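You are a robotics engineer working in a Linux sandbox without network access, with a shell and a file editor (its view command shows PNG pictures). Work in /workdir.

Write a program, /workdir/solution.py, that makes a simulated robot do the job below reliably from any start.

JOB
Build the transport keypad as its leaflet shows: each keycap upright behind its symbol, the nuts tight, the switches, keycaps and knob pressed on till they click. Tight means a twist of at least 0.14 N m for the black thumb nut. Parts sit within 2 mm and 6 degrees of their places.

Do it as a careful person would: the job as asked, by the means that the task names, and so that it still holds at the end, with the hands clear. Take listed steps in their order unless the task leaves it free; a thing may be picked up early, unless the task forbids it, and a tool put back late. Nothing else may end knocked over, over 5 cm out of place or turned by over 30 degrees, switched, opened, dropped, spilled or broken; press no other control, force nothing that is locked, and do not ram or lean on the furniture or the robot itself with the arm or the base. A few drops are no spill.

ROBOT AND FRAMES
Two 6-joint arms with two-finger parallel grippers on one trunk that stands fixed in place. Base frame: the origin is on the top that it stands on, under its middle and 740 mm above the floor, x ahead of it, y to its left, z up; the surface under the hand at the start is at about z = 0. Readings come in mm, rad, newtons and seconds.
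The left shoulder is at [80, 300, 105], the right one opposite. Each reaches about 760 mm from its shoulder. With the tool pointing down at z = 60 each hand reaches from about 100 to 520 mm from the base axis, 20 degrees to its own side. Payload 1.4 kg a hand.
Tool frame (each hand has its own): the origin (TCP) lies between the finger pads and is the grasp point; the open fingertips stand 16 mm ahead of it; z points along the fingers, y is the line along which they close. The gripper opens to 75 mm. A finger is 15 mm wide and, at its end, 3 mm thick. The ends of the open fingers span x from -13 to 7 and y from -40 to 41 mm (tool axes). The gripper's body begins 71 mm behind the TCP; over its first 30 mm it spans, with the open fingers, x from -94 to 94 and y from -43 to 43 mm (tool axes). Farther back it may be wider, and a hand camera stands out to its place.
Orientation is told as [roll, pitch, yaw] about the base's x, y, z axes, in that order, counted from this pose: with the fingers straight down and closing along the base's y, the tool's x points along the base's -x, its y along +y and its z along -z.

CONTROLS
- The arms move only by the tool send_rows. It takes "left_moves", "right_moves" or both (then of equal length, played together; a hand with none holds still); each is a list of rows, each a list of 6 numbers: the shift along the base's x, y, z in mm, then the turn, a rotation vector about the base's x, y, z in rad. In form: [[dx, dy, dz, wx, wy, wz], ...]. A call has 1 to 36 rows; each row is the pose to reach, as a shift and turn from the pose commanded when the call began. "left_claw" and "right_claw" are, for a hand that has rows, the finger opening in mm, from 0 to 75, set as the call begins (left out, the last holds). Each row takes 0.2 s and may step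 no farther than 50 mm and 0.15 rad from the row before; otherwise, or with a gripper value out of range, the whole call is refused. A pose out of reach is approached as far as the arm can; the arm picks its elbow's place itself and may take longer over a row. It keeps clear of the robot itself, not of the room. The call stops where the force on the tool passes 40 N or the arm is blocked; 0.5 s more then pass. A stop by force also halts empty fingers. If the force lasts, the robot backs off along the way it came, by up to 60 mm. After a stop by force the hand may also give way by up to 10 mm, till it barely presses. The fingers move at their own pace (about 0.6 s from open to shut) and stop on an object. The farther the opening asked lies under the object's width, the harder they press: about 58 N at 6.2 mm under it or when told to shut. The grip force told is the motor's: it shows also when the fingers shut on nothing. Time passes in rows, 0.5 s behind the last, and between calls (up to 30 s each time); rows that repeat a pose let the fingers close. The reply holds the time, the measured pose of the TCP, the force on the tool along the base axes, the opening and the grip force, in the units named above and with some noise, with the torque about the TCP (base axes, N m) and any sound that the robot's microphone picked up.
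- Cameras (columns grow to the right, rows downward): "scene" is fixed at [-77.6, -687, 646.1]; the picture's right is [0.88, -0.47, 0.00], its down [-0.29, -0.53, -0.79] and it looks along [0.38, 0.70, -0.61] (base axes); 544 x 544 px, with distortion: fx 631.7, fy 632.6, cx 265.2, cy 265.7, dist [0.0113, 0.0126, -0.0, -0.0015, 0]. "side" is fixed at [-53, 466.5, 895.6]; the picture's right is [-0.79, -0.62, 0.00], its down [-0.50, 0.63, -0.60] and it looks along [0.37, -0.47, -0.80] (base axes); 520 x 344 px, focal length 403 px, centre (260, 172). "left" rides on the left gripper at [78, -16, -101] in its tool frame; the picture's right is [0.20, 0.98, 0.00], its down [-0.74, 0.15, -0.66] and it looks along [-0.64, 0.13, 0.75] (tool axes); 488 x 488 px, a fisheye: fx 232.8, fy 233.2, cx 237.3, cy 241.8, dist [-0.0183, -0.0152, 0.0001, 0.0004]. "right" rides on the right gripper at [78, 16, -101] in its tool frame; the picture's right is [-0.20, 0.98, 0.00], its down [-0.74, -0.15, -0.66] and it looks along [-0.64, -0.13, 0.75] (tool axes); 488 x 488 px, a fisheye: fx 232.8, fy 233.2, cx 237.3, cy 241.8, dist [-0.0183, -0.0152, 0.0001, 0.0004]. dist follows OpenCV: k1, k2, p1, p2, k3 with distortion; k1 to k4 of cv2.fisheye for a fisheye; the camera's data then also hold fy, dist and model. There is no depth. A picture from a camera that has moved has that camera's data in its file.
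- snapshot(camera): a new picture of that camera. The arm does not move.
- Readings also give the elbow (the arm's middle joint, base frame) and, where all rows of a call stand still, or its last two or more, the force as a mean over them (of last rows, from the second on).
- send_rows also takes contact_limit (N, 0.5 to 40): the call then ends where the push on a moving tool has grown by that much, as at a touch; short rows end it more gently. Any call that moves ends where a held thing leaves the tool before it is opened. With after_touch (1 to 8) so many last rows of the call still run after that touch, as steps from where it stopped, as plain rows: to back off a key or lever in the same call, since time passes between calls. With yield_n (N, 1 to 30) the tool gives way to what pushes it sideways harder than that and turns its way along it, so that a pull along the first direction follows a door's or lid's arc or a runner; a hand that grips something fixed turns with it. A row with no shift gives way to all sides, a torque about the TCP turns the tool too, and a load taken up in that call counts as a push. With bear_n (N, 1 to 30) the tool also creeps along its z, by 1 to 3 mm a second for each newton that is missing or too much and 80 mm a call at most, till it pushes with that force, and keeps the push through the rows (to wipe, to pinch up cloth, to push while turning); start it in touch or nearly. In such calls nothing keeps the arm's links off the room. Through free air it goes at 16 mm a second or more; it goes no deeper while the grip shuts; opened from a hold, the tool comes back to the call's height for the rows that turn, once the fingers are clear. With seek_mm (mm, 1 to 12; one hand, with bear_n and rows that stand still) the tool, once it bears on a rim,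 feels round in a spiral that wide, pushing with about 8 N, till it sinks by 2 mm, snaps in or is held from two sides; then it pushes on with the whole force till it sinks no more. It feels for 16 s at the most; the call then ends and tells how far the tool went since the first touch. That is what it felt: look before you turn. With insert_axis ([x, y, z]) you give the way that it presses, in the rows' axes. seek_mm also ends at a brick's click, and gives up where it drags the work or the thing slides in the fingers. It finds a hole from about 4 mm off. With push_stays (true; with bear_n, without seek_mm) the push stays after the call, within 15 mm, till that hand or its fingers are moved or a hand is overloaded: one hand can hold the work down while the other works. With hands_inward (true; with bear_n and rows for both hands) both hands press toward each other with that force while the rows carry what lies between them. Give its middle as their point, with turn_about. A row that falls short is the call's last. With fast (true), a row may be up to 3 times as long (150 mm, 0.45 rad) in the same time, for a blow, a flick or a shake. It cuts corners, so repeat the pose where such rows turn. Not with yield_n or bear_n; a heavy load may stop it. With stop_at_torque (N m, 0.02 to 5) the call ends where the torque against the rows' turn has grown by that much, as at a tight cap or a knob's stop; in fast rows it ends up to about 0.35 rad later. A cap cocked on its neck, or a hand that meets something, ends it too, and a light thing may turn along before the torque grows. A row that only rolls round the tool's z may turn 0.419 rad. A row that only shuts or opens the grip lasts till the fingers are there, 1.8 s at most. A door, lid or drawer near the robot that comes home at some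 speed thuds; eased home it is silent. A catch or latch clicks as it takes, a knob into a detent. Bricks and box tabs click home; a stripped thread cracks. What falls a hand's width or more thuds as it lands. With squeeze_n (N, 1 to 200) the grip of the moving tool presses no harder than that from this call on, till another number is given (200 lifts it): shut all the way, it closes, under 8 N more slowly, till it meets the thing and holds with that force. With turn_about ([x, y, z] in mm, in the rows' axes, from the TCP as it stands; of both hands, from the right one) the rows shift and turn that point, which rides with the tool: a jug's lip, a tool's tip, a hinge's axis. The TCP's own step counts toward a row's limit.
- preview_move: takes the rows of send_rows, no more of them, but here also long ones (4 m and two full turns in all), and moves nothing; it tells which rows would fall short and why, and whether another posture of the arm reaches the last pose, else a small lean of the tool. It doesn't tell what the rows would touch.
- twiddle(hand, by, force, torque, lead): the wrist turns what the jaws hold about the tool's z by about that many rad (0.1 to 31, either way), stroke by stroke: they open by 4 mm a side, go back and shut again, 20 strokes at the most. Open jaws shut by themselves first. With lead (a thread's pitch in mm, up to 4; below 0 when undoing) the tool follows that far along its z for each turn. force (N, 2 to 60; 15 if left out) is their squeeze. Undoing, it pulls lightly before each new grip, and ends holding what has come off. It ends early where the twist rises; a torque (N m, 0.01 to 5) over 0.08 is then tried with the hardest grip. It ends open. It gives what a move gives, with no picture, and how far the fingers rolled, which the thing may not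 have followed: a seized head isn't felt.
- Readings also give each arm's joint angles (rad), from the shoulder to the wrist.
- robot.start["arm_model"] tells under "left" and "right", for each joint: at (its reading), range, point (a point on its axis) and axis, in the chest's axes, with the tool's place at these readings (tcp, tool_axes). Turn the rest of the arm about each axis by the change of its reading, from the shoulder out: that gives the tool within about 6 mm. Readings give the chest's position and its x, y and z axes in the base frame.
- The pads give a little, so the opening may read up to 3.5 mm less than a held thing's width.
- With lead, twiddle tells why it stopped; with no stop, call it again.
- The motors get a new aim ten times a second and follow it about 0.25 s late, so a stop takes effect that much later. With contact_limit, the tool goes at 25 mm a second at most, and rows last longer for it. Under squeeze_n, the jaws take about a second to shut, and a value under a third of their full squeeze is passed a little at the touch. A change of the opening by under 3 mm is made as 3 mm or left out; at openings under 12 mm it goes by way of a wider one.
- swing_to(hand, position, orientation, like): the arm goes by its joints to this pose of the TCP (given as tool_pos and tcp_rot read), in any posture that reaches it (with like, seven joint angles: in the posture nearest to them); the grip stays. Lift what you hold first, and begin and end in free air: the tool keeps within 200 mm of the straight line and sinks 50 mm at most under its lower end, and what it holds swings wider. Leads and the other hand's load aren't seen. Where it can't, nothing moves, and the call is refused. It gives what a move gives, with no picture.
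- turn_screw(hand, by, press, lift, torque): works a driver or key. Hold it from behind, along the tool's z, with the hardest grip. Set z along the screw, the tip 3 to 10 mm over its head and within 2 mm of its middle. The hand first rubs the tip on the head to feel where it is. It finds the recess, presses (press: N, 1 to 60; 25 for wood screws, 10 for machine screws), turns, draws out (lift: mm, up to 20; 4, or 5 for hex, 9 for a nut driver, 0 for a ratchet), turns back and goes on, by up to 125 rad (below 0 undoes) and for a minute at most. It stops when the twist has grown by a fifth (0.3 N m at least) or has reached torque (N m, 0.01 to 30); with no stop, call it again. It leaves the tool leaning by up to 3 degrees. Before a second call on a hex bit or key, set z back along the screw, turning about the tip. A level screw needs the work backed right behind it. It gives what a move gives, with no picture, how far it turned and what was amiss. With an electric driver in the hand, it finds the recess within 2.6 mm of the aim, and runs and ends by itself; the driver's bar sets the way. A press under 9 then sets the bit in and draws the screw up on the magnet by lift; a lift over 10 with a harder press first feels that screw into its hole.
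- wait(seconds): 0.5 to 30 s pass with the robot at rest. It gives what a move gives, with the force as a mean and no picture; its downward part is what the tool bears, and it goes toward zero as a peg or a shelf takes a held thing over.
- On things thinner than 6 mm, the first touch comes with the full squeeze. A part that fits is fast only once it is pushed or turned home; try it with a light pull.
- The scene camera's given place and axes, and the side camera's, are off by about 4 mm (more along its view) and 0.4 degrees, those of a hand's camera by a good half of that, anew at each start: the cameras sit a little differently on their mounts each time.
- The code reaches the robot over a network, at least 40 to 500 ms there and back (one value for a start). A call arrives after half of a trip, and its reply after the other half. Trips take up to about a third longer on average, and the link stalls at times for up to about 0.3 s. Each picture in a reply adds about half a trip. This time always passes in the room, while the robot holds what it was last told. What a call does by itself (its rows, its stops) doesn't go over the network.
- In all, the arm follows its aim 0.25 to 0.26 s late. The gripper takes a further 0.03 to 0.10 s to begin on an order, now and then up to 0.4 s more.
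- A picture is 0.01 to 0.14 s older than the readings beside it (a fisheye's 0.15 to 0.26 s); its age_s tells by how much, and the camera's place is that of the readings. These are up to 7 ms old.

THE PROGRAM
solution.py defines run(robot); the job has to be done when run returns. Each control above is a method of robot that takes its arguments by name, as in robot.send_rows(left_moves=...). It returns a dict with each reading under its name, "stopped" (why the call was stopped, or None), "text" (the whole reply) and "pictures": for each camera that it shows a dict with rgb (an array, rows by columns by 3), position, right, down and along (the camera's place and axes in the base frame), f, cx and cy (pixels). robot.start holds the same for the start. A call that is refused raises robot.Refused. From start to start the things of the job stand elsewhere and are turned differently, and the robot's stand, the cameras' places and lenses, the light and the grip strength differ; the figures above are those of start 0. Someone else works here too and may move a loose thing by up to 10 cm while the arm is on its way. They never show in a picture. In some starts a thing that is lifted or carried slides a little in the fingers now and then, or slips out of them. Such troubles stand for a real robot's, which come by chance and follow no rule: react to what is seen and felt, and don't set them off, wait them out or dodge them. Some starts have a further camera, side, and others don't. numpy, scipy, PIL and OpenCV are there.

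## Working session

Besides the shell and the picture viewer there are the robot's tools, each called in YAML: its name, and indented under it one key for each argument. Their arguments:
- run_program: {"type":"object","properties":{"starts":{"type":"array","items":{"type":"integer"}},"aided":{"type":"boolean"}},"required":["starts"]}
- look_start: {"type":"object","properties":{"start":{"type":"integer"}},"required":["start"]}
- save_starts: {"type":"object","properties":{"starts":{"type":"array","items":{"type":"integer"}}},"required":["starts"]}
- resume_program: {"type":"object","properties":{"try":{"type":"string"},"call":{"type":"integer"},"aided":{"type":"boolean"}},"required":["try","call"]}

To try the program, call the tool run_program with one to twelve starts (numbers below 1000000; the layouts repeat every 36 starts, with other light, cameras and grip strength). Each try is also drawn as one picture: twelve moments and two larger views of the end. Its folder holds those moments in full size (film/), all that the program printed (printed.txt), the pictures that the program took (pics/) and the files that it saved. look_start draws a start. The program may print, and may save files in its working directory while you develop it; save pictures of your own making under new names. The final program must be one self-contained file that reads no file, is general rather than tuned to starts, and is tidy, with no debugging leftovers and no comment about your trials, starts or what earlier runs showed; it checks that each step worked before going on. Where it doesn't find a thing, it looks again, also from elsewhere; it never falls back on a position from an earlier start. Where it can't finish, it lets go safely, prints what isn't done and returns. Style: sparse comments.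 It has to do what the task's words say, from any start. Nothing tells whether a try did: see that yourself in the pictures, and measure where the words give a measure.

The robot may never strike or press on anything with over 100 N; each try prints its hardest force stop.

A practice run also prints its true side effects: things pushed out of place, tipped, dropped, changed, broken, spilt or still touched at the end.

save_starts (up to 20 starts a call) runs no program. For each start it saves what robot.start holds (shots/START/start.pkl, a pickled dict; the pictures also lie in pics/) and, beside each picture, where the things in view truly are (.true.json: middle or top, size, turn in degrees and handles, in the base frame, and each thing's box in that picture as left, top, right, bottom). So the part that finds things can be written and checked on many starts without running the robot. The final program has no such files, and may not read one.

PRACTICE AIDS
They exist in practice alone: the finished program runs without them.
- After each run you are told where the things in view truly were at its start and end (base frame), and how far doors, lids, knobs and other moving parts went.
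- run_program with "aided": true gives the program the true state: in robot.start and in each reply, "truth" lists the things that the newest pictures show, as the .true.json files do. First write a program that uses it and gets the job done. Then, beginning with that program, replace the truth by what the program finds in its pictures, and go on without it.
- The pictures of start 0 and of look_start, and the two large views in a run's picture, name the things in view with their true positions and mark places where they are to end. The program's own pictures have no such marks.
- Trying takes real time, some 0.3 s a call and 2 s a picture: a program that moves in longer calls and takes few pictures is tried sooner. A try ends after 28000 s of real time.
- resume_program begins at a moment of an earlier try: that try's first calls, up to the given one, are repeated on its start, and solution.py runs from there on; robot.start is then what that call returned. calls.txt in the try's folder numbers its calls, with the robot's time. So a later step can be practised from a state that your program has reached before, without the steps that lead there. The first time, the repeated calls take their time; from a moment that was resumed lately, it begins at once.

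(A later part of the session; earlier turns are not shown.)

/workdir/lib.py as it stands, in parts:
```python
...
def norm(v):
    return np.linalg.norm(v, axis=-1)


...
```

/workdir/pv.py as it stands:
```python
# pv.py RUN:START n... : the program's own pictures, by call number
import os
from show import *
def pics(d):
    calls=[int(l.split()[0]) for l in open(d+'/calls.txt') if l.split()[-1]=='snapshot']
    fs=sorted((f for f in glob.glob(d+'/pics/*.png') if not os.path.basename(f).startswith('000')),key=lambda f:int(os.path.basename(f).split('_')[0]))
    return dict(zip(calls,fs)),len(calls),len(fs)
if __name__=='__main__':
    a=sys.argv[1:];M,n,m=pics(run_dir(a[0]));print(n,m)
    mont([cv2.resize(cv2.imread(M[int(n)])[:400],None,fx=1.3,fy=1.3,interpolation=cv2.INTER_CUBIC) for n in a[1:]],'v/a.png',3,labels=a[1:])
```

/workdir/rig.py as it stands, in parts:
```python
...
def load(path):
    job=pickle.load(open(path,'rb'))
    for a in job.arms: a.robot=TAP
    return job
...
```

run_program:
  starts: [523,524,525,526,527,528,529,530,531,532,533,538]

```text
start 523: the program ran to its end; ended at 1259 s after 892 calls; force stops 0; side effects: none; picture: runs/035_start523/film.png
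truly, at the start (base frame, mm): keypad base middle [309.0, 23.0, 20.0], turned 175.0 degrees; circuit board middle [390.0, 424.0, 28.0], turned 137.0 degrees; switch plate middle [331.0, 349.0, 19.0], turned -89.0 degrees; black thumb nut middle [370.0, -172.0, 15.0], turned 175.0 degrees; black thumb nut middle [375.0, -221.0, 15.0], turned -162.0 degrees; key switch middle [241.0, 430.0, 16.0], turned -89.0 degrees; key switch middle [245.0, 384.0, 16.0], turned -138.0 degrees; key switch middle [244.0, 319.0, 16.0], turned -89.0 degrees; key switch middle [245.0, 263.0, 16.0], turned -89.0 degrees; key switch middle [182.0, 401.0, 16.0], turned -89.0 degrees; key switch middle [183.0, 345.0, 16.0], turned -89.0 degrees; key switch middle [176.0, 270.0, 16.0], turned -76.0 degrees; grey keycap middle [198.0, -178.0, 13.0], turned 143.0 degrees; blue keycap middle [270.0, -226.0, 13.0], turned -95.0 degrees; green keycap middle [193.0, -304.0, 13.0], turned -95.0 degrees; white keycap middle [255.0, -323.0, 13.0], turned -15.0 degrees
truly, at the end (base frame, mm): keypad base middle [232.0, 31.0, 20.0], turned 149.0 degrees; circuit board middle [232.0, 31.0, 30.0], turned 148.0 degrees; switch plate middle [233.0, 31.0, 27.0], turned 148.0 degrees; black thumb nut middle [330.0, -29.0, 35.0], turned 137.0 degrees; black thumb nut middle [134.0, 91.0, 35.0], turned 48.0 degrees; key switch middle [307.0, -15.0, 31.0], turned 148.0 degrees; key switch middle [287.0, -3.0, 31.0], turned -122.0 degrees; key switch middle [267.0, 9.0, 31.0], turned 149.0 degrees; key switch middle [248.0, 21.0, 31.0], turned -31.0 degrees; key switch middle [189.0, 57.0, 31.0], turned 149.0 degrees; key switch middle [228.0, 33.0, 31.0], turned 148.0 degrees; key switch middle [209.0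, 45.0, 31.0], turned -32.0 degrees; grey keycap middle [307.0, -15.0, 40.0], turned 149.0 degrees; blue keycap middle [287.0, -3.0, 40.0], turned 148.0 degrees; green keycap middle [267.0, 9.0, 40.0], turned 149.0 degrees; white keycap middle [248.0, 21.0, 40.0], turned -121.0 degrees
the grey is not where it was; trying again
The keypad is built.

start 524: the program ran to its end; ended at 1530 s after 964 calls; force stops 0; side effects: none; picture: runs/035_start524/film.png
truly, at the start (base frame, mm): keypad base middle [317.0, 51.0, 20.0], turned -171.0 degrees; circuit board middle [422.0, 327.0, 29.0], turned 110.0 degrees; switch plate middle [374.0, 318.0, 19.0], turned -90.0 degrees; black thumb nut middle [399.0, -170.0, 15.0], turned -172.0 degrees; black thumb nut middle [400.0, -246.0, 15.0], turned 68.0 degrees; key switch middle [286.0, 401.0, 16.0], turned -90.0 degrees; key switch middle [286.0, 345.0, 16.0], turned -90.0 degrees; key switch middle [291.0, 302.0, 16.0], turned -46.0 degrees; key switch middle [287.0, 233.0, 16.0], turned -90.0 degrees; key switch middle [238.0, 366.0, 16.0], turned -66.0 degrees; key switch middle [226.0, 317.0, 16.0], turned -90.0 degrees; key switch middle [239.0, 260.0, 16.0], turned -13.0 degrees; grey keycap middle [232.0, -245.0, 13.0], turned -161.0 degrees; blue keycap middle [313.0, -244.0, 13.0], turned -82.0 degrees; green keycap middle [242.0, -350.0, 13.0], turned 76.0 degrees; white keycap middle [328.0, -355.0, 13.0], turned -82.0 degrees
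truly, at the end (base frame, mm): keypad base middle [214.0, -62.0, 20.0], turned -149.0 degrees; circuit board middle [214.0, -63.0, 30.0], turned -149.0 degrees; switch plate middle [214.0, -63.0, 27.0], turned -149.0 degrees; black thumb nut middle [116.0, -121.0, 35.0], turned 90.0 degrees; black thumb nut middle [313.0, -3.0, 35.0], turned 39.0 degrees; key switch middle [288.0, -18.0, 31.0], turned 31.0 degrees; key switch middle [269.0, -30.0, 31.0], turned -149.0 degrees; key switch middle [229.0, -54.0, 31.0], turned 31.0 degrees; key switch middle [249.0, -42.0, 31.0], turned -149.0 degrees; key switch middle [210.0, -65.0, 31.0], turned 31.0 degrees; key switch middle [190.0, -77.0, 31.0], turned -149.0 degrees; key switch middle [170.0, -89.0, 31.0], turned 121.0 degrees; grey keycap middle [288.0, -18.0, 40.0], turned -149.0 degrees; blue keycap middle [269.0, -30.0, 40.0], turned -149.0 degrees; green keycap middle [249.0, -42.0, 40.0], turned -149.0 degrees; white keycap middle [229.0, -54.0, 40.0], turned 32.0 degrees
the base slipped out; trying again
the base lies otherwise than thought; trying again
the board slipped out; trying again
the grey slipped out; trying again
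The keypad is built.

start 525: the program ran to its end; ended at 1294 s after 840 calls; force stops 0; side effects: none; picture: runs/035_start525/film.png
truly, at the start (base frame, mm): keypad base middle [285.0, -177.0, 20.0], turned -166.0 degrees; circuit board middle [423.0, 174.0, 26.0], turned -135.0 degrees; switch plate middle [325.0, 134.0, 19.0], turned -87.0 degrees; black thumb nut middle [340.0, -363.0, 15.0], turned -19.0 degrees; black thumb nut middle [361.0, -432.0, 15.0], turned -178.0 degrees; key switch middle [234.0, 214.0, 16.0], turned -87.0 degrees; key switch middle [236.0, 158.0, 16.0], turned -87.0 degrees; key switch middle [239.0, 102.0, 16.0], turned -87.0 degrees; key switch middle [234.0, 30.0, 16.0], turned 95.0 degrees; key switch middle [175.0, 184.0, 16.0], turned -87.0 degrees; key switch middle [177.0, 128.0, 16.0], turned -87.0 degrees; key switch middle [180.0, 72.0, 16.0], turned -87.0 degrees; grey keycap middle [195.0, -411.0, 13.0], turned -88.0 degrees; blue keycap middle [266.0, -437.0, 13.0], turned -88.0 degrees; green keycap middle [199.0, -523.0, 13.0], turned -88.0 degrees; white keycap middle [279.0, -532.0, 13.0], turned -81.0 degrees
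truly, at the end (base frame, mm): keypad base middle [232.0, -81.0, 20.0], turned 9.0 degrees; circuit board middle [232.0, -81.0, 30.0], turned 9.0 degrees; switch plate middle [232.0, -81.0, 27.0], turned 9.0 degrees; black thumb nut middle [345.0, -63.0, 35.0], turned 126.0 degrees; black thumb nut middle [118.0, -99.0, 35.0], turned -77.0 degrees; key switch middle [146.0, -95.0, 31.0], turned -171.0 degrees; key switch middle [237.0, -80.0, 31.0], turned -171.0 degrees; key switch middle [214.0, -84.0, 31.0], turned 99.0 degrees; key switch middle [191.0, -87.0, 31.0], turned 98.0 degrees; key switch middle [259.0, -77.0, 31.0], turned 99.0 degrees; key switch middle [282.0, -73.0, 31.0], turned -81.0 degrees; key switch middle [168.0, -91.0, 31.0], turned 9.0 degrees; grey keycap middle [146.0, -95.0, 40.0], turned 9.0 degrees; blue keycap middle [168.0, -91.0, 40.0], turned 9.0 degrees; green keycap middle [191.0, -87.0, 40.0], turned 9.0 degrees; white keycap middle [214.0, -84.0, 40.0], turned -81.0 degrees
The keypad is built.

start 526: the program ran to its end; ended at 1429 s after 863 calls; force stops 0; side effects: none; picture: runs/035_start526/film.png
truly, at the start (base frame, mm): keypad base middle [346.0, 87.0, 20.0], turned -139.0 degrees; circuit board middle [355.0, 500.0, 28.0], turned 96.0 degrees; switch plate middle [378.0, 366.0, 19.0], turned -89.0 degrees; black thumb nut middle [405.0, -125.0, 15.0], turned 174.0 degrees; black thumb nut middle [398.0, -185.0, 15.0], turned 174.0 degrees; key switch middle [288.0, 447.0, 16.0], turned -89.0 degrees; key switch middle [289.0, 391.0, 16.0], turned -89.0 degrees; key switch middle [290.0, 335.0, 16.0], turned -89.0 degrees; key switch middle [292.0, 279.0, 16.0], turned -89.0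 degrees; key switch middle [228.0, 418.0, 16.0], turned -89.0 degrees; key switch middle [243.0, 351.0, 16.0], turned 172.0 degrees; key switch middle [250.0, 297.0, 16.0], turned 61.0 degrees; grey keycap middle [237.0, -140.0, 13.0], turned -96.0 degrees; blue keycap middle [304.0, -176.0, 13.0], turned -96.0 degrees; green keycap middle [225.0, -252.0, 13.0], turned -96.0 degrees; white keycap middle [291.0, -287.0, 13.0], turned -96.0 degrees
truly, at the end (base frame, mm): keypad base middle [248.0, 26.0, 20.0], turned -23.0 degrees; circuit board middle [249.0, 27.0, 30.0], turned -23.0 degrees; switch plate middle [248.0, 26.0, 27.0], turned -23.0 degrees; black thumb nut middle [142.0, 71.0, 35.0], turned 157.0 degrees; black thumb nut middle [354.0, -19.0, 35.0], turned -11.0 degrees; key switch middle [168.0, 61.0, 31.0], turned -113.0 degrees; key switch middle [189.0, 52.0, 31.0], turned 157.0 degrees; key switch middle [295.0, 6.0, 31.0], turned 157.0 degrees; key switch middle [210.0, 43.0, 31.0], turned -23.0 degrees; key switch middle [231.0, 34.0, 31.0], turned 157.0 degrees; key switch middle [252.0, 25.0, 31.0], turned 67.0 degrees; key switch middle [274.0, 15.0, 31.0], turned -23.0 degrees; grey keycap middle [168.0, 61.0, 41.0], turned -23.0 degrees; blue keycap middle [189.0, 52.0, 41.0], turned -23.0 degrees; green keycap middle [210.0, 43.0, 41.0], turned -23.0 degrees; white keycap middle [231.0, 34.0, 41.0], turned -23.0 degrees
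the green is not where it was; trying again
the green lies otherwise than thought; trying again
The keypad is built.

start 527: the program ran to its end; ended at 1314 s after 905 calls; force stops 0; side effects: none; picture: runs/035_start527/film.png
truly, at the start (base frame, mm): keypad base middle [220.0, 62.0, 20.0], turned -28.0 degrees; circuit board middle [460.0, 466.0, 26.0], turned 29.0 degrees; switch plate middle [335.0, 387.0, 19.0], turned -89.0 degrees; black thumb nut middle [352.0, -132.0, 15.0], turned -177.0 degrees; black thumb nut middle [356.0, -192.0, 15.0], turned -177.0 degrees; key switch middle [255.0, 452.0, 16.0], turned 138.0 degrees; key switch middle [246.0, 414.0, 16.0], turned -89.0 degrees; key switch middle [247.0, 358.0, 16.0], turned -89.0 degrees; key switch middle [248.0, 302.0, 16.0], turned -89.0 degrees; key switch middle [204.0, 425.0, 16.0], turned 140.0 degrees; key switch middle [187.0, 386.0, 16.0], turned -89.0 degrees; key switch middle [187.0, 330.0, 16.0], turned -89.0 degrees; grey keycap middle [190.0, -175.0, 13.0], turned -87.0 degrees; blue keycap middle [265.0, -215.0, 13.0], turned -163.0 degrees; green keycap middle [196.0, -287.0, 13.0], turned -87.0 degrees; white keycap middle [267.0, -311.0, 13.0], turned -87.0 degrees
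truly, at the end (base frame, mm): keypad base middle [244.0, 30.0, 20.0], turned -31.0 degrees; circuit board middle [244.0, 31.0, 30.0], turned -31.0 degrees; switch plate middle [245.0, 31.0, 27.0], turned -31.0 degrees; black thumb nut middle [343.0, -28.0, 35.0], turned 118.0 degrees; black thumb nut middle [145.0, 89.0, 35.0], turned 40.0 degrees; key switch middle [170.0, 75.0, 31.0], turned 149.0 degrees; key switch middle [190.0, 63.0, 31.0], turned 149.0 degrees; key switch middle [269.0, 16.0, 31.0], turned 150.0 degrees; key switch middle [210.0, 51.0, 31.0], turned 149.0 degrees; key switch middle [249.0, 28.0, 31.0], turned 149.0 degrees; key switch middle [230.0, 40.0, 31.0], turned 149.0 degrees; key switch middle [289.0, 5.0, 31.0], turned 149.0 degrees; grey keycap middle [170.0, 75.0, 40.0], turned -31.0 degrees; blue keycap middle [190.0, 63.0, 40.0], turned -31.0 degrees; green keycap middle [210.0, 51.0, 40.0], turned -31.0 degrees; white keycap middle [230.0, 40.0, 40.0], turned -31.0 degrees
The keypad is built.

start 528: the program ran to its end; ended at 1270 s after 902 calls; force stops 0; side effects: none; picture: runs/035_start528/film.png
truly, at the start (base frame, mm): keypad base middle [287.0, 50.0, 20.0], turned -22.0 degrees; circuit board middle [511.0, 434.0, 24.0], turned -45.0 degrees; switch plate middle [380.0, 389.0, 19.0], turned -90.0 degrees; black thumb nut middle [423.0, -123.0, 15.0], turned 180.0 degrees; black thumb nut middle [423.0, -183.0, 15.0], turned 180.0 degrees; key switch middle [293.0, 473.0, 16.0], turned -90.0 degrees; key switch middle [289.0, 405.0, 16.0], turned -175.0 degrees; key switch middle [292.0, 361.0, 16.0], turned -90.0 degrees; key switch middle [292.0, 305.0, 16.0], turned -90.0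 degrees; key switch middle [233.0, 446.0, 16.0], turned -90.0 degrees; key switch middle [232.0, 390.0, 16.0], turned -90.0 degrees; key switch middle [236.0, 324.0, 16.0], turned 23.0 degrees; grey keycap middle [258.0, -157.0, 13.0], turned -90.0 degrees; blue keycap middle [328.0, -185.0, 13.0], turned -90.0 degrees; green keycap middle [274.0, -273.0, 13.0], turned -117.0 degrees; white keycap middle [328.0, -297.0, 13.0], turned -90.0 degrees
truly, at the end (base frame, mm): keypad base middle [250.0, 32.0, 20.0], turned -20.0 degrees; circuit board middle [250.0, 33.0, 30.0], turned -20.0 degrees; switch plate middle [250.0, 33.0, 27.0], turned -20.0 degrees; black thumb nut middle [142.0, 72.0, 35.0], turned 135.0 degrees; black thumb nut middle [358.0, -7.0, 35.0], turned 115.0 degrees; key switch middle [168.0, 63.0, 31.0], turned -110.0 degrees; key switch middle [233.0, 39.0, 31.0], turned 70.0 degrees; key switch middle [298.0, 16.0, 31.0], turned 160.0 degrees; key switch middle [190.0, 55.0, 31.0], turned 160.0 degrees; key switch middle [211.0, 47.0, 31.0], turned 160.0 degrees; key switch middle [254.0, 31.0, 31.0], turned 160.0 degrees; key switch middle [276.0, 24.0, 31.0], turned 70.0 degrees; grey keycap middle [168.0, 63.0, 40.0], turned -20.0 degrees; blue keycap middle [190.0, 55.0, 40.0], turned -21.0 degrees; green keycap middle [211.0, 47.0, 40.0], turned -21.0 degrees; white keycap middle [233.0, 39.0, 40.0], turned 160.0 degrees
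the blue is not where it was; trying again
The keypad is built.

start 529: the program ran to its end; ended at 1270 s after 908 calls; force stops 0; side effects: none; picture: runs/035_start529/film.png
truly, at the start (base frame, mm): keypad base middle [395.0, 69.0, 20.0], turned -60.0 degrees; circuit board middle [433.0, 389.0, 29.0], turned 66.0 degrees; switch plate middle [378.0, 356.0, 19.0], turned -91.0 degrees; black thumb nut middle [396.0, -132.0, 15.0], turned -176.0 degrees; black thumb nut middle [401.0, -192.0, 15.0], turned -176.0 degrees; key switch middle [293.0, 441.0, 16.0], turned -91.0 degrees; key switch middle [291.0, 385.0, 16.0], turned -91.0 degrees; key switch middle [300.0, 321.0, 16.0], turned -31.0 degrees; key switch middle [289.0, 273.0, 16.0], turned -91.0 degrees; key switch middle [232.0, 415.0, 16.0], turned -91.0 degrees; key switch middle [231.0, 359.0, 16.0], turned -91.0 degrees; key switch middle [249.0, 313.0, 16.0], turned 121.0 degrees; grey keycap middle [234.0, -178.0, 13.0], turned -86.0 degrees; blue keycap middle [301.0, -214.0, 13.0], turned -97.0 degrees; green keycap middle [225.0, -294.0, 13.0], turned 67.0 degrees; white keycap middle [314.0, -297.0, 13.0], turned 115.0 degrees
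truly, at the end (base frame, mm): keypad base middle [235.0, 32.0, 20.0], turned -29.0 degrees; circuit board middle [235.0, 32.0, 30.0], turned -29.0 degrees; switch plate middle [236.0, 33.0, 27.0], turned -29.0 degrees; black thumb nut middle [335.0, -24.0, 35.0], turned 146.0 degrees; black thumb nut middle [135.0, 89.0, 35.0], turned 57.0 degrees; key switch middle [160.0, 75.0, 31.0], turned -119.0 degrees; key switch middle [180.0, 64.0, 31.0], turned 151.0 degrees; key switch middle [200.0, 53.0, 31.0], turned -120.0 degrees; key switch middle [220.0, 42.0, 31.0], turned -29.0 degrees; key switch middle [260.0, 19.0, 31.0], turned 150.0 degrees; key switch middle [240.0, 30.0, 31.0], turned 151.0 degrees; key switch middle [280.0, 8.0, 31.0], turned 150.0 degrees; grey keycap middle [160.0, 75.0, 41.0], turned -29.0 degrees; blue keycap middle [180.0, 64.0, 41.0], turned -30.0 degrees; green keycap middle [200.0, 53.0, 41.0], turned -30.0 degrees; white keycap middle [220.0, 42.0, 41.0], turned 151.0 degrees
The keypad is built.

start 530: the program ran to its end; ended at 1258 s after 871 calls; force stops 0; side effects: none; picture: runs/035_start530/film.png
truly, at the start (base frame, mm): keypad base middle [364.0, 35.0, 20.0], turned -176.0 degrees; circuit board middle [504.0, 418.0, 25.0], turned 8.0 degrees; switch plate middle [379.0, 338.0, 19.0], turned -94.0 degrees; black thumb nut middle [399.0, -120.0, 15.0], turned 178.0 degrees; black thumb nut middle [397.0, -180.0, 15.0], turned 178.0 degrees; key switch middle [310.0, 442.0, 16.0], turned 29.0 degrees; key switch middle [292.0, 371.0, 16.0], turned -93.0 degrees; key switch middle [289.0, 315.0, 16.0], turned -93.0 degrees; key switch middle [282.0, 274.0, 16.0], turned 0.0 degrees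; key switch middle [234.0, 402.0, 16.0], turned -93.0 degrees; key switch middle [231.0, 346.0, 16.0], turned -93.0 degrees; key switch middle [228.0, 290.0, 16.0], turned -93.0 degrees; grey keycap middle [233.0, -148.0, 13.0], turned -92.0 degrees; blue keycap middle [302.0, -178.0, 13.0], turned -92.0 degrees; green keycap middle [240.0, -245.0, 13.0], turned -104.0 degrees; white keycap middle [294.0, -270.0, 13.0], turned -92.0 degrees
truly, at the end (base frame, mm): keypad base middle [229.0, 46.0, 20.0], turned -30.0 degrees; circuit board middle [229.0, 46.0, 30.0], turned -31.0 degrees; switch plate middle [230.0, 46.0, 27.0], turned -30.0 degrees; black thumb nut middle [328.0, -13.0, 35.0], turned -171.0 degrees; black thumb nut middle [130.0, 104.0, 35.0], turned 174.0 degrees; key switch middle [155.0, 90.0, 31.0], turned -31.0 degrees; key switch middle [174.0, 79.0, 31.0], turned 149.0 degrees; key switch middle [214.0, 55.0, 31.0], turned 149.0 degrees; key switch middle [194.0, 67.0, 31.0], turned 59.0 degrees; key switch middle [254.0, 32.0, 31.0], turned 149.0 degrees; key switch middle [234.0, 44.0, 31.0], turned 149.0 degrees; key switch middle [274.0, 20.0, 31.0], turned -31.0 degrees; grey keycap middle [155.0, 90.0, 40.0], turned -30.0 degrees; blue keycap middle [174.0, 79.0, 40.0], turned -30.0 degrees; green keycap middle [194.0, 67.0, 40.0], turned -31.0 degrees; white keycap middle [214.0, 55.0, 40.0], turned 149.0 degrees
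The keypad is built.

start 531: the program ran to its end; ended at 1256 s after 867 calls; force stops 0; side effects: none; picture: runs/035_start531/film.png
truly, at the start (base frame, mm): keypad base middle [324.0, -175.0, 20.0], turned 176.0 degrees; circuit board middle [415.0, 216.0, 29.0], turned 113.0 degrees; switch plate middle [380.0, 162.0, 19.0], turned -88.0 degrees; black thumb nut middle [395.0, -304.0, 15.0], turned -173.0 degrees; black thumb nut middle [402.0, -363.0, 15.0], turned -173.0 degrees; key switch middle [278.0, 243.0, 16.0], turned 178.0 degrees; key switch middle [291.0, 172.0, 16.0], turned 128.0 degrees; key switch middle [293.0, 131.0, 16.0], turned -88.0 degrees; key switch middle [296.0, 75.0, 16.0], turned -88.0 degrees; key switch middle [230.0, 212.0, 16.0], turned -88.0 degrees; key switch middle [232.0, 156.0, 16.0], turned -88.0 degrees; key switch middle [234.0, 100.0, 16.0], turned -88.0 degrees; grey keycap middle [235.0, -356.0, 13.0], turned -83.0 degrees; blue keycap middle [299.0, -373.0, 13.0], turned -53.0 degrees; green keycap middle [263.0, -462.0, 13.0], turned -25.0 degrees; white keycap middle [320.0, -487.0, 13.0], turned -83.0 degrees
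truly, at the end (base frame, mm): keypad base middle [218.0, -81.0, 20.0], turned 21.0 degrees; circuit board middle [218.0, -81.0, 30.0], turned 21.0 degrees; switch plate middle [218.0, -82.0, 27.0], turned 21.0 degrees; black thumb nut middle [326.0, -40.0, 35.0], turned -139.0 degrees; black thumb nut middle [111.0, -121.0, 35.0], turned -68.0 degrees; key switch middle [266.0, -64.0, 31.0], turned 111.0 degrees; key switch middle [136.0, -112.0, 31.0], turned 111.0 degrees; key switch middle [180.0, -96.0, 31.0], turned 20.0 degrees; key switch middle [158.0, -104.0, 31.0], turned -69.0 degrees; key switch middle [244.0, -72.0, 31.0], turned -159.0 degrees; key switch middle [201.0, -88.0, 31.0], turned 21.0 degrees; key switch middle [223.0, -80.0, 31.0], turned 20.0 degrees; grey keycap middle [136.0, -112.0, 40.0], turned 21.0 degrees; blue keycap middle [158.0, -104.0, 40.0], turned 21.0 degrees; green keycap middle [180.0, -96.0, 40.0], turned 21.0 degrees; white keycap middle [201.0, -88.0, 40.0], turned -69.0 degrees
The keypad is built.

start 532: the program ran to its end; ended at 1303 s after 880 calls; force stops 0; side effects: none; picture: runs/035_start532/film.png
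truly, at the start (base frame, mm): keypad base middle [330.0, 42.0, 20.0], turned -29.0 degrees; circuit board middle [386.0, 475.0, 29.0], turned -75.0 degrees; switch plate middle [376.0, 373.0, 19.0], turned -89.0 degrees; black thumb nut middle [419.0, -130.0, 15.0], turned 178.0 degrees; black thumb nut middle [417.0, -190.0, 15.0], turned 178.0 degrees; key switch middle [301.0, 446.0, 16.0], turned 5.0 degrees; key switch middle [288.0, 399.0, 16.0], turned -89.0 degrees; key switch middle [289.0, 343.0, 16.0], turned -89.0 degrees; key switch middle [290.0, 287.0, 16.0], turned -89.0 degrees; key switch middle [227.0, 426.0, 16.0], turned -89.0 degrees; key switch middle [228.0, 370.0, 16.0], turned -89.0 degrees; key switch middle [229.0, 314.0, 16.0], turned -89.0 degrees; grey keycap middle [253.0, -159.0, 13.0], turned -92.0 degrees; blue keycap middle [322.0, -190.0, 13.0], turned -92.0 degrees; green keycap middle [250.0, -271.0, 13.0], turned -92.0 degrees; white keycap middle [300.0, -299.0, 13.0], turned 153.0 degrees
truly, at the end (base frame, mm): keypad base middle [231.0, 28.0, 20.0], turned 149.0 degrees; circuit board middle [231.0, 29.0, 30.0], turned 149.0 degrees; switch plate middle [232.0, 28.0, 27.0], turned 149.0 degrees; black thumb nut middle [330.0, -32.0, 35.0], turned 3.0 degrees; black thumb nut middle [133.0, 87.0, 35.0], turned 36.0 degrees; key switch middle [307.0, -17.0, 31.0], turned -31.0 degrees; key switch middle [287.0, -5.0, 31.0], turned 148.0 degrees; key switch middle [267.0, 7.0, 31.0], turned 149.0 degrees; key switch middle [248.0, 19.0, 31.0], turned -31.0 degrees; key switch middle [228.0, 30.0, 31.0], turned 149.0 degrees; key switch middle [188.0, 54.0, 31.0], turned 149.0 degrees; key switch middle [208.0,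 42.0, 31.0], turned 149.0 degrees; grey keycap middle [307.0, -17.0, 41.0], turned 149.0 degrees; blue keycap middle [287.0, -5.0, 41.0], turned 149.0 degrees; green keycap middle [267.0, 7.0, 40.0], turned 149.0 degrees; white keycap middle [248.0, 19.0, 40.0], turned 59.0 degrees
The keypad is built.

start 533: the program ran to its end; ended at 1400 s after 869 calls; force stops 0; side effects: none; picture: runs/035_start533/film.png
truly, at the start (base frame, mm): keypad base middle [260.0, 88.0, 20.0], turned 158.0 degrees; circuit board middle [484.0, 438.0, 24.0], turned -165.0 degrees; switch plate middle [373.0, 385.0, 19.0], turned -78.0 degrees; black thumb nut middle [421.0, -133.0, 15.0], turned 180.0 degrees; black thumb nut middle [411.0, -205.0, 15.0], turned 66.0 degrees; key switch middle [296.0, 477.0, 16.0], turned -157.0 degrees; key switch middle [283.0, 401.0, 16.0], turned -85.0 degrees; key switch middle [288.0, 346.0, 16.0], turned -85.0 degrees; key switch middle [293.0, 290.0, 16.0], turned -85.0 degrees; key switch middle [221.0, 424.0, 16.0], turned -85.0 degrees; key switch middle [226.0, 368.0, 16.0], turned -85.0 degrees; key switch middle [231.0, 312.0, 16.0], turned -85.0 degrees; grey keycap middle [256.0, -167.0, 13.0], turned -90.0 degrees; blue keycap middle [326.0, -195.0, 13.0], turned -90.0 degrees; green keycap middle [256.0, -279.0, 13.0], turned -90.0 degrees; white keycap middle [326.0, -307.0, 13.0], turned -90.0 degrees
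truly, at the end (base frame, mm): keypad base middle [235.0, 33.0, 20.0], turned 150.0 degrees; circuit board middle [236.0, 33.0, 30.0], turned 150.0 degrees; switch plate middle [236.0, 33.0, 27.0], turned 150.0 degrees; black thumb nut middle [335.0, -25.0, 35.0], turned 25.0 degrees; key switch middle [311.0, -11.0, 31.0], turned 149.0 degrees; key switch middle [291.0, 1.0, 31.0], turned 150.0 degrees; key switch middle [231.0, 36.0, 31.0], turned 150.0 degrees; key switch middle [271.0, 12.0, 31.0], turned -31.0 degrees; key switch middle [192.0, 59.0, 31.0], turned 150.0 degrees; key switch middle [251.0, 24.0, 31.0], turned 149.0 degrees; key switch middle [212.0, 47.0, 31.0], turned 150.0 degrees; grey keycap middle [311.0, -11.0, 40.0], turned 150.0 degrees; blue keycap middle [291.0, 1.0, 40.0], turned 150.0 degrees; green keycap middle [271.0, 12.0, 40.0], turned 150.0 degrees; white keycap middle [251.0, 24.0, 40.0], turned 149.0 degrees; red keycap middle [231.0, 36.0, 40.0], turned 150.0 degrees
the switch is not where it was; trying again
The keypad is built.

start 538: the program ran to its end; ended at 1596 s after 859 calls; force stops 0; side effects: none; picture: runs/035_start538/film.png
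truly, at the start (base frame, mm): keypad base middle [324.0, 89.0, 20.0], turned 14.0 degrees; circuit board middle [472.0, 422.0, 26.0], turned 3.0 degrees; switch plate middle [376.0, 385.0, 19.0], turned -93.0 degrees; black thumb nut middle [418.0, -122.0, 15.0], turned 177.0 degrees; black thumb nut middle [416.0, -182.0, 15.0], turned 177.0 degrees; key switch middle [292.0, 474.0, 16.0], turned -93.0 degrees; key switch middle [289.0, 418.0, 16.0], turned -93.0 degrees; key switch middle [286.0, 362.0, 16.0], turned -93.0 degrees; key switch middle [283.0, 306.0, 16.0], turned -93.0 degrees; key switch middle [249.0, 450.0, 16.0], turned -84.0 degrees; key switch middle [228.0, 393.0, 16.0], turned -93.0 degrees; key switch middle [240.0, 344.0, 16.0], turned 13.0 degrees; grey keycap middle [245.0, -163.0, 13.0], turned 166.0 degrees; blue keycap middle [335.0, -196.0, 13.0], turned -59.0 degrees; green keycap middle [247.0, -260.0, 13.0], turned -93.0 degrees; white keycap middle [315.0, -291.0, 13.0], turned -93.0 degrees
truly, at the end (base frame, mm): keypad base middle [159.0, -13.0, 20.0], turned -120.0 degrees; circuit board middle [159.0, -13.0, 30.0], turned -120.0 degrees; switch plate middle [158.0, -13.0, 27.0], turned -120.0 degrees; black thumb nut middle [216.0, 86.0, 35.0], turned 35.0 degrees; black thumb nut middle [101.0, -113.0, 35.0], turned 81.0 degrees; key switch middle [202.0, 62.0, 31.0], turned 150.0 degrees; key switch middle [191.0, 42.0, 31.0], turned 60.0 degrees; key switch middle [167.0, 3.0, 31.0], turned 60.0 degrees; key switch middle [179.0, 23.0, 31.0], turned 60.0 degrees; key switch middle [156.0, -17.0, 31.0], turned 60.0 degrees; key switch middle [144.0, -37.0, 31.0], turned 60.0 degrees; key switch middle [133.0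, -57.0, 31.0], turned 150.0 degrees; grey keycap middle [202.0, 62.0, 40.0], turned -120.0 degrees; blue keycap middle [191.0, 42.0, 40.0], turned -120.0 degrees; green keycap middle [179.0, 23.0, 40.0], turned -120.0 degrees; white keycap middle [167.0, 3.0, 40.0], turned 60.0 degrees
The keypad is built.
```

```bash
cd /workdir && cat ends.py && python3 ends.py 35; ls -la v/a.png v/b.png
```

```text
# ends.py RUN : the last pictures that the program took in each try
from pv import *
ims=[];lab=[]
for d in sorted(glob.glob(f'runs/{int(sys.argv[1]):03d}_start*')):
    M=pics(d)[0]
    for n in sorted(M)[-2:]: ims.append(cv2.imread(M[n])[:330,40:450]);lab.append(d.split('start')[1]+' %d'%n)
mont(ims[:12],'v/a.png',4,labels=lab[:12]);mont(ims[12:],'v/b.png',4,labels=lab[12:])
-rw-r--r-- 1 agent agent 2258008 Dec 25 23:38 v/a.png
-rw-r--r-- 1 agent agent 2260590 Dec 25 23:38 v/b.png
```

View /workdir/v/a.png

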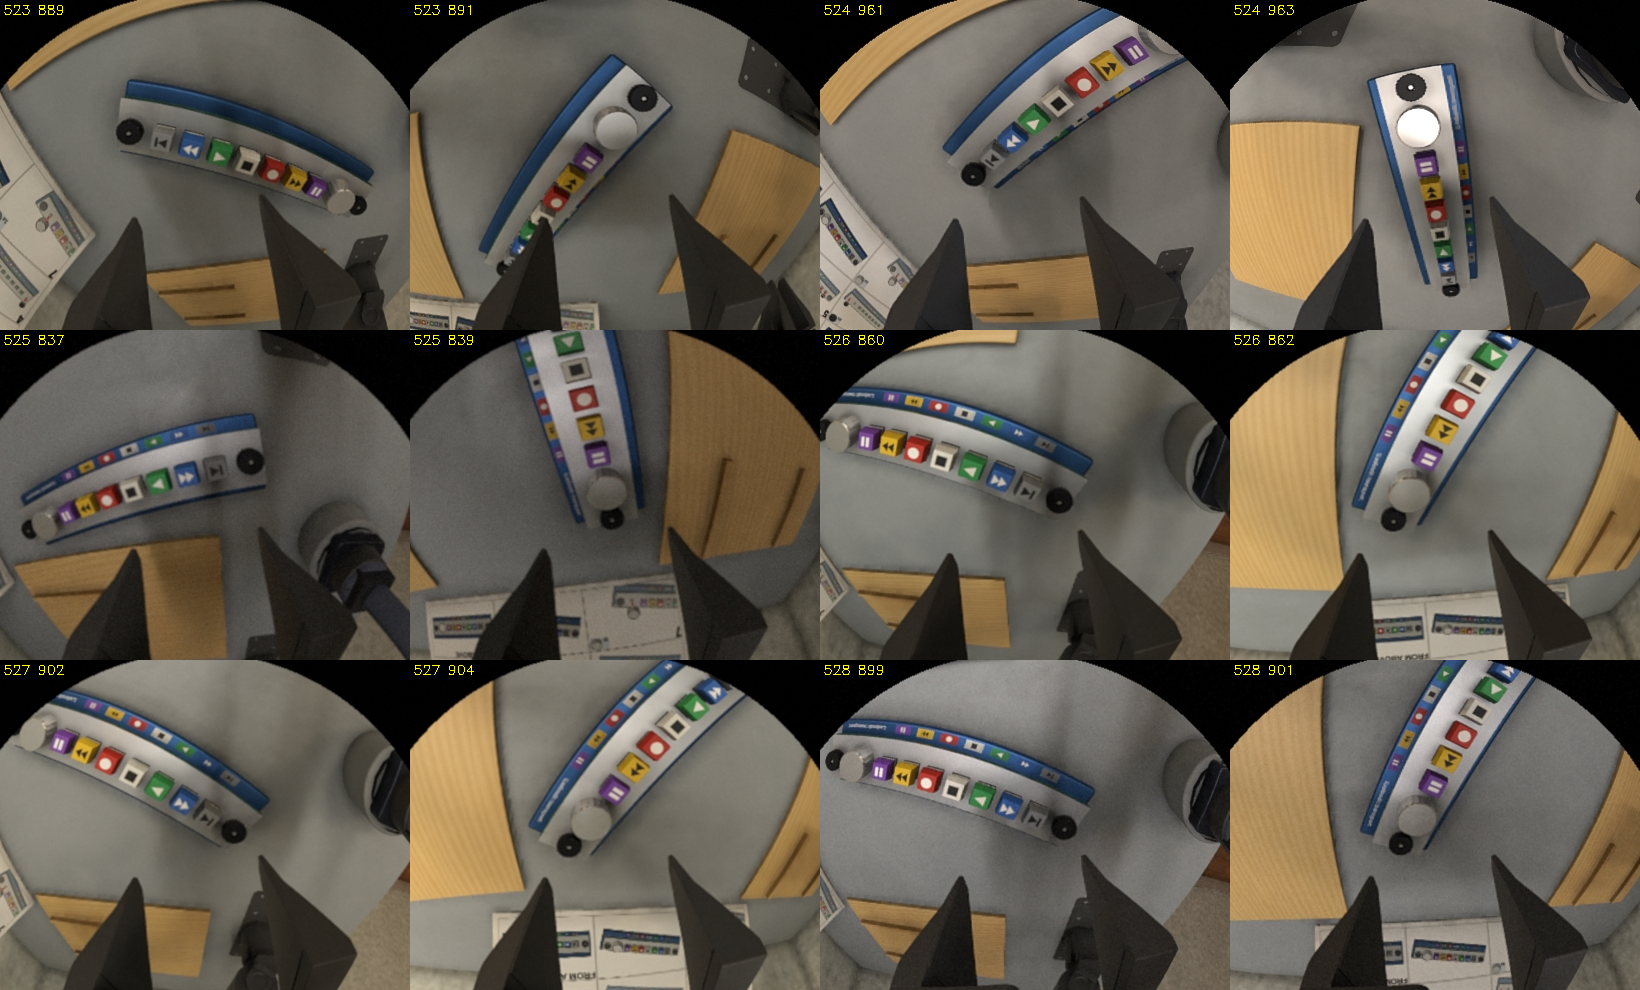

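View /workdir/v/b.png

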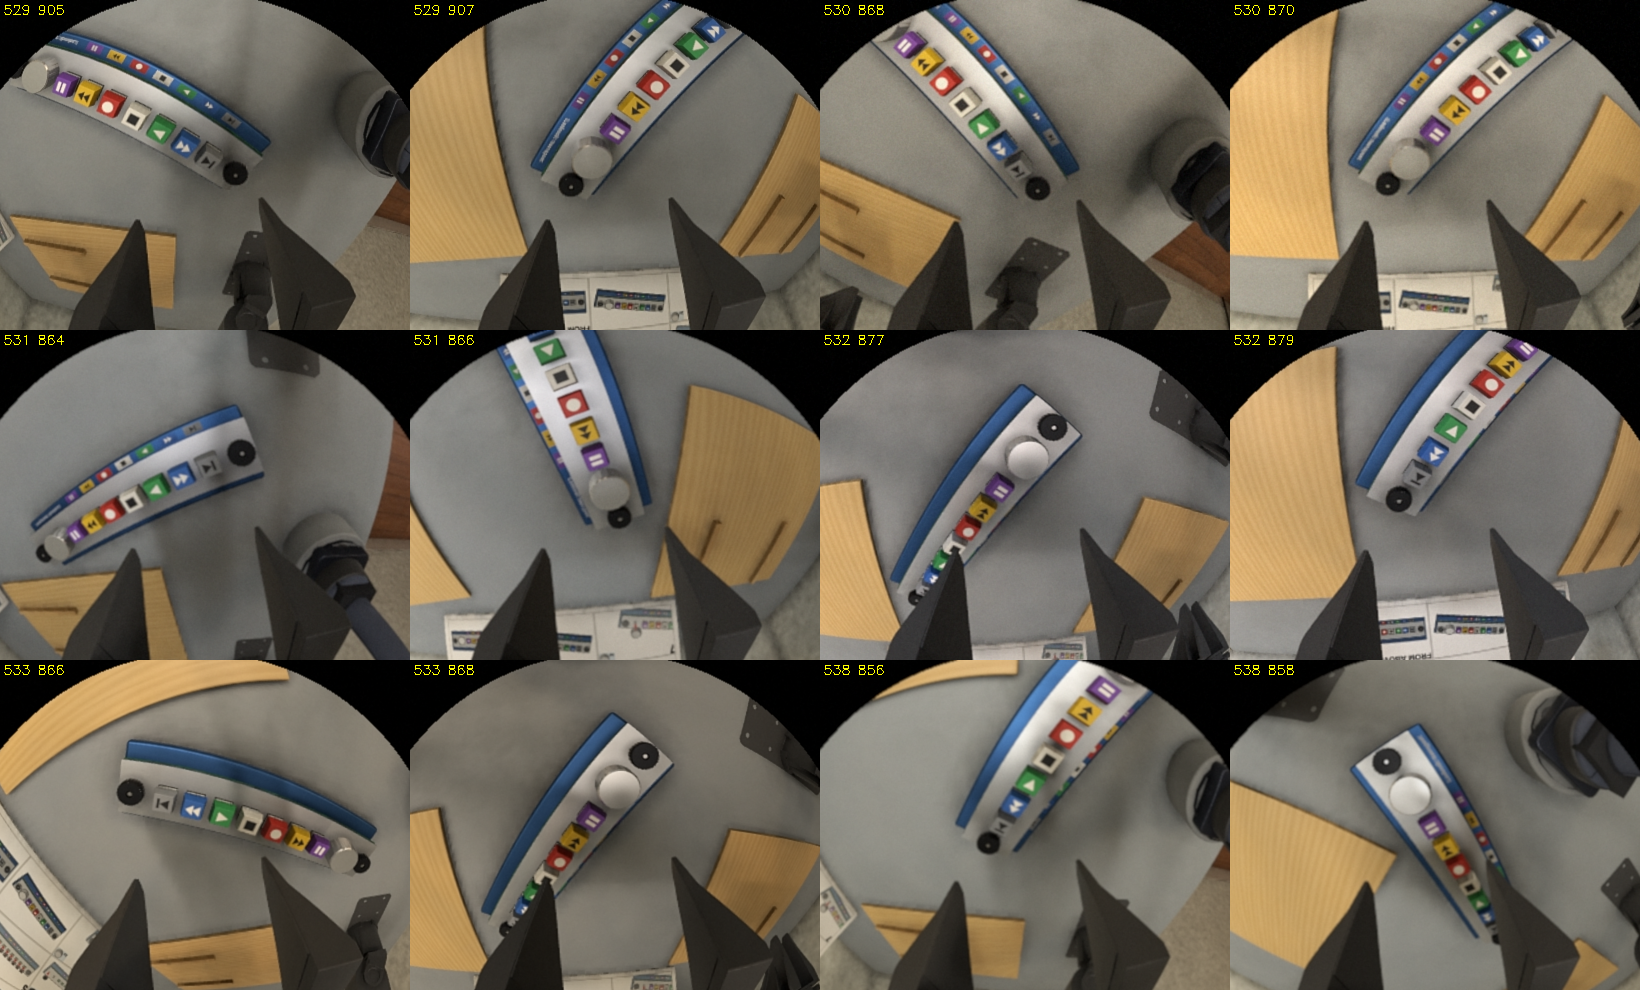

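View /workdir/runs/035_start533/film.png

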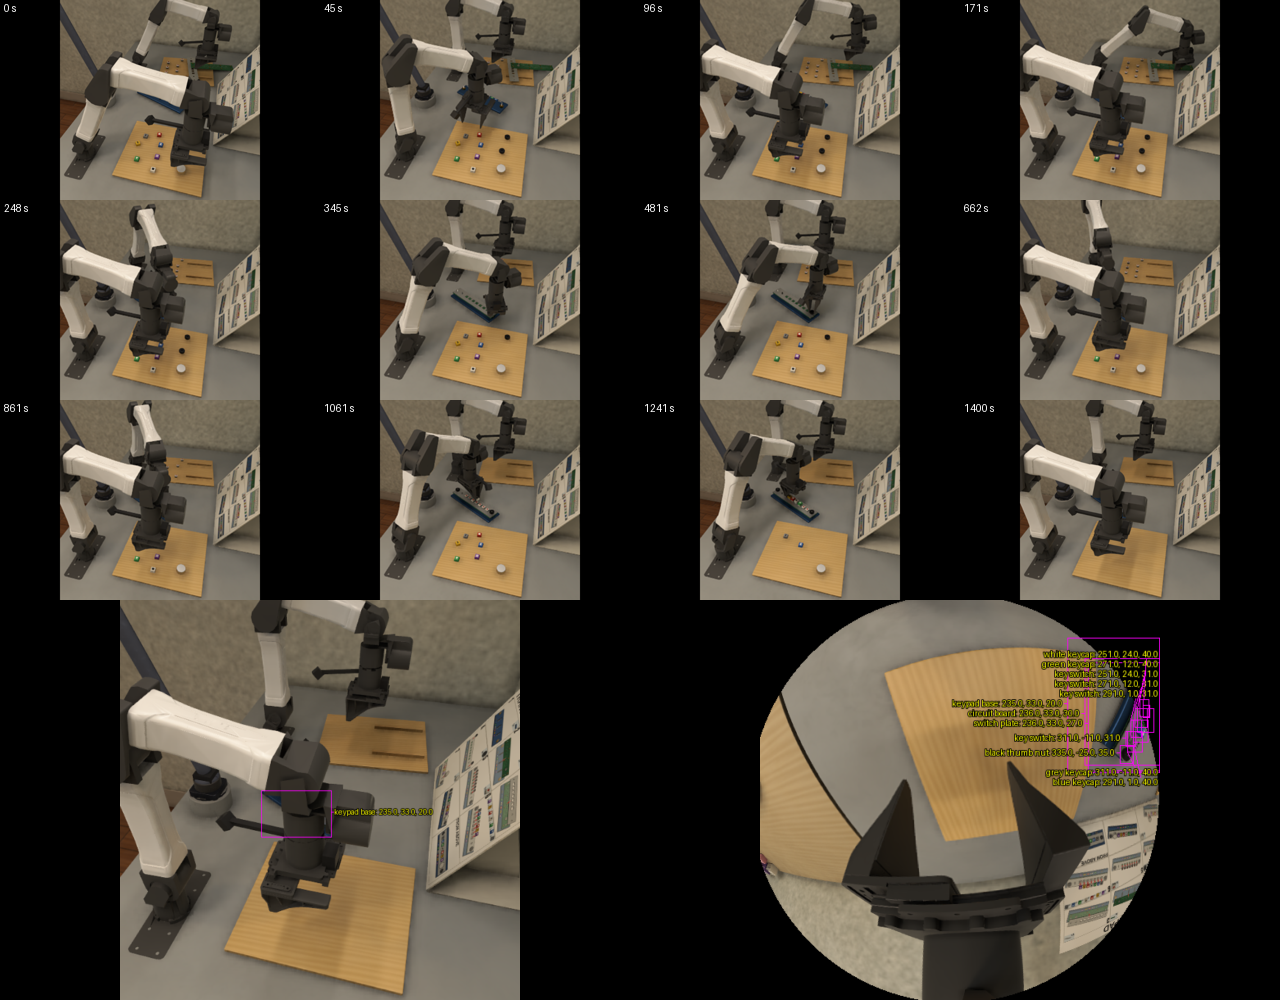

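```bash
cd /workdir && cat tq.py; cat > t75.py <<'E'
import pickle,glob,sys,collections,numpy as np
for d in sorted(glob.glob(f'runs/{int(sys.argv[1]):03d}_start*')):
    c=pickle.load(open(d+'/calls.pkl','rb'))
    H=collections.Counter(); thuds=[]; F=0; tq=[]; short=0
    for i,(n,k,r) in enumerate(x[:3] for x in c):
        if not isinstance(r,dict): continue
        h=r.get('heard')
        if h:
            H[h[:60]]+=1
            if 'snap' not in h: thuds.append((i,r['time']))
        short+='out of reach' in r.get('text','')
        if n=='send_rows':
            s='left' if 'left_moves' in k else 'right'
            F=max(F,np.linalg.norm(r[s+'_force']))
            rows=np.array(k[s+'_moves'])
            if len(rows)==2 and abs(rows).max()<1e-6 and 19<r[s+'_width']<22.5 and r[s+'_ft_torque'][2]>0.18: tq.append((i,r[s+'_ft_torque'][2]))
    print(d[-3:],dict(H),thuds,'Fmax %.0f'%F,'short',short,tq)
E
python3 t75.py 35
```

```text
import re,sys,glob
for f in sorted(glob.glob(f'runs/{sys.argv[1]}_*/out.txt')):
    L=open(f).read().split('\n')
    for i,l in enumerate(L):
        if '# stroke True' in l:
            j=i
            while "'n': 200" not in L[j]: j-=1
            R=[re.search(r' y(\S+) t.*Tz (\S+) w (\S+) (\S+)',x) for x in L[j:i]];R=[r for r in R if r]
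            print(f[14:17],l.split()[0],'grip',R[-1][4],' '.join('%.0f:%s'%(float(r[1]),r[2][-3:] if r[2][0]!='-' else '-'+r[2][-3:]) for r in R[-7:]))Traceback (most recent call last):
  File "/workdir/t75.py", line 3, in <module>
    c=pickle.load(open(d+'/calls.pkl','rb'))
                  ~~~~^^^^^^^^^^^^^^^^^^^^^
FileNotFoundError: [Errno 2] No such file or directory: 'runs/035_start523/calls.pkl'
```

```bash
cd /workdir && ls runs/035_start523; sed -n 1,12p runs/035_start523/calls.txt | cut -c1-300; grep -c . runs/035_start523/calls.txt; grep -i "snap \|click\|thud\|heard" runs/035_start523/calls.txt | head -5 | cut -c1-300; cat runs/035_start523/printed.txt | head
```

```text
calls.txt
film
film.png
pics
printed.txt
solution.py
1 2.3 s send_rows
2 2.4 s snapshot
3 5.7 s send_rows
4 5.8 s snapshot
5 9.6 s send_rows
6 9.6 s snapshot
7 13.2 s send_rows
8 15.4 s send_rows
9 15.5 s snapshot
10 18.1 s send_rows
11 18.1 s snapshot
12 20.5 s send_rows
892
the grey is not where it was; trying again
The keypad is built.
```

```bash
cd /workdir && python3 tq.py 034 | cut -c1-170; for r in 028 031 034; do echo $r tight $(grep -h "# tight" runs/${r}_*/out.txt | wc -l) by-torque $(grep -h "# stroke True" runs/${r}_*/out.txt | wc -l); done; python3 t75.py 34 | cut -c1-330
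```

```text
500 [260 grip 59.80 98:.06 84:.08 69:.19 54:.23 53:.18 39:.35 39:.21
500 [440 grip 60.10 132:.07 117:.03 102:.13 87:.07 72:.18 57:.34 57:.22
501 [292 grip 56.20 -172:-.02 -172:.01 173:.08 158:.10 144:.22 129:.38 128:.19
501 [457 grip 55.80 66:.14 52:.22 37:.33 36:.17 21:.19 7:.30 6:.26
503 [263 grip 55.60 114:.05 99:.04 84:.06 69:.18 54:.17 39:.37 39:.25
503 [440 grip 55.60 147:-.02 132:.11 117:.13 102:.11 87:.20 73:.38 73:.21
507 [257 grip 59.90 68:.14 53:.30 53:.13 38:.24 38:.18 24:.47 23:.29
507 [414 grip 60.50 40:.07 26:.09 11:.20 -4:.26 -4:.17 -18:.39 -19:.31
510 [272 grip 49.70 96:.07 81:.09 65:.09 50:.16 35:.13 20:.32 20:.19
510 [442 grip 49.80 116:.11 100:.10 86:.08 71:.32 71:.12 56:.42 56:.20
511 [279 grip 58.30 -162:.08 -176:.29 -176:.10 170:.24 170:.25 155:.45 155:.25
511 [449 grip 59.00 9:.13 -6:.24 -6:.18 -22:.27 -22:.15 -36:.25 -36:.27
516 [397 grip 53.30 158:-.03 157:.05 144:.24 144:.13 130:.29 130:.26
516 [573 grip 52.70 4:.08 -11:.10 -26:.21 -41:.26 -41:.20 -55:.42 -55:.30
519 [286 grip 51.10 4:.02 -11:.10 -26:.20 -40:.10 -57:.19 -71:.37 -71:.23
519 [583 grip 51.10 158:.03 158:-.05 144:.22 130:.43 130:.25
520 [301 grip 56.00 -167:.01 -167:.02 178:.07 164:.18 149:.30 149:.22
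520 [478 grip 56.00 82:.16 67:.30 67:.20 52:.30 51:.19 37:.42 37:.32
521 [250 grip 52.80 84:.05 69:.13 55:.19 40:.27 40:.19 25:.49 25:.30
521 [391 grip 53.10 53:.03 53:.04 39:.21 24:.16 9:.32 9:.21
522 [270 grip 57.70 14:-.04 -2:.08 -17:.08 -32:.16 -47:.19 -62:.31 -62:.25
522 [437 grip 57.20 49:.06 34:.04 20:.19 6:.28 6:.22 -9:.37 -9:.30
028 tight 19 by-torque 19
031 tight 24 by-torque 24
034 tight 22 by-torque 22
500 {'snap': 15} [] Fmax 19 short 0 [(260, 0.21), (440, 0.22)]
501 {'snap': 15} [] Fmax 20 short 0 [(292, 0.19), (457, 0.26)]
502 {} [] Fmax 38 short 0 []
503 {'snap': 15} [] Fmax 19 short 0 [(263, 0.25), (440, 0.21)]
507 {'snap': 15} [] Fmax 19 short 0 [(257, 0.29), (414, 0.31)]
510 {'snap': 15} [] Fmax 20 short 0 [(272, 0.19), (442, 0.2)]
511 {'snap': 15} [] Fmax 19 short 0 [(277, 0.25), (279, 0.25), (449, 0.27)]
516 {'snap': 15} [] Fmax 19 short 1 [(397, 0.26), (571, 0.2), (573, 0.3)]
519 {'snap': 15} [] Fmax 20 short 0 [(286, 0.23), (583, 0.25)]
520 {'snap': 15} [] Fmax 19 short 0 [(301, 0.22), (474, 0.2), (476, 0.19), (478, 0.32)]
521 {'snap': 15} [] Fmax 25 short 0 [(248, 0.19), (250, 0.3), (391, 0.21)]
522 {'snap': 15} [] Fmax 19 short 0 [(270, 0.25), (435, 0.22), (437, 0.3)]
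```

```bash
cd /workdir && cat dev_full.py && cp dev_full.py solution.py
```

```text
import sys; sys.path.insert(0,'/workdir')
from rig import *
def body(job):
    try: job.build()
    except (Stuck,Setback) as e: say('STUCK',e);print('STUCK',e)
    else: say('BUILT');print('BUILT')
    job.leave()
def run(robot): dev(robot,body)
```

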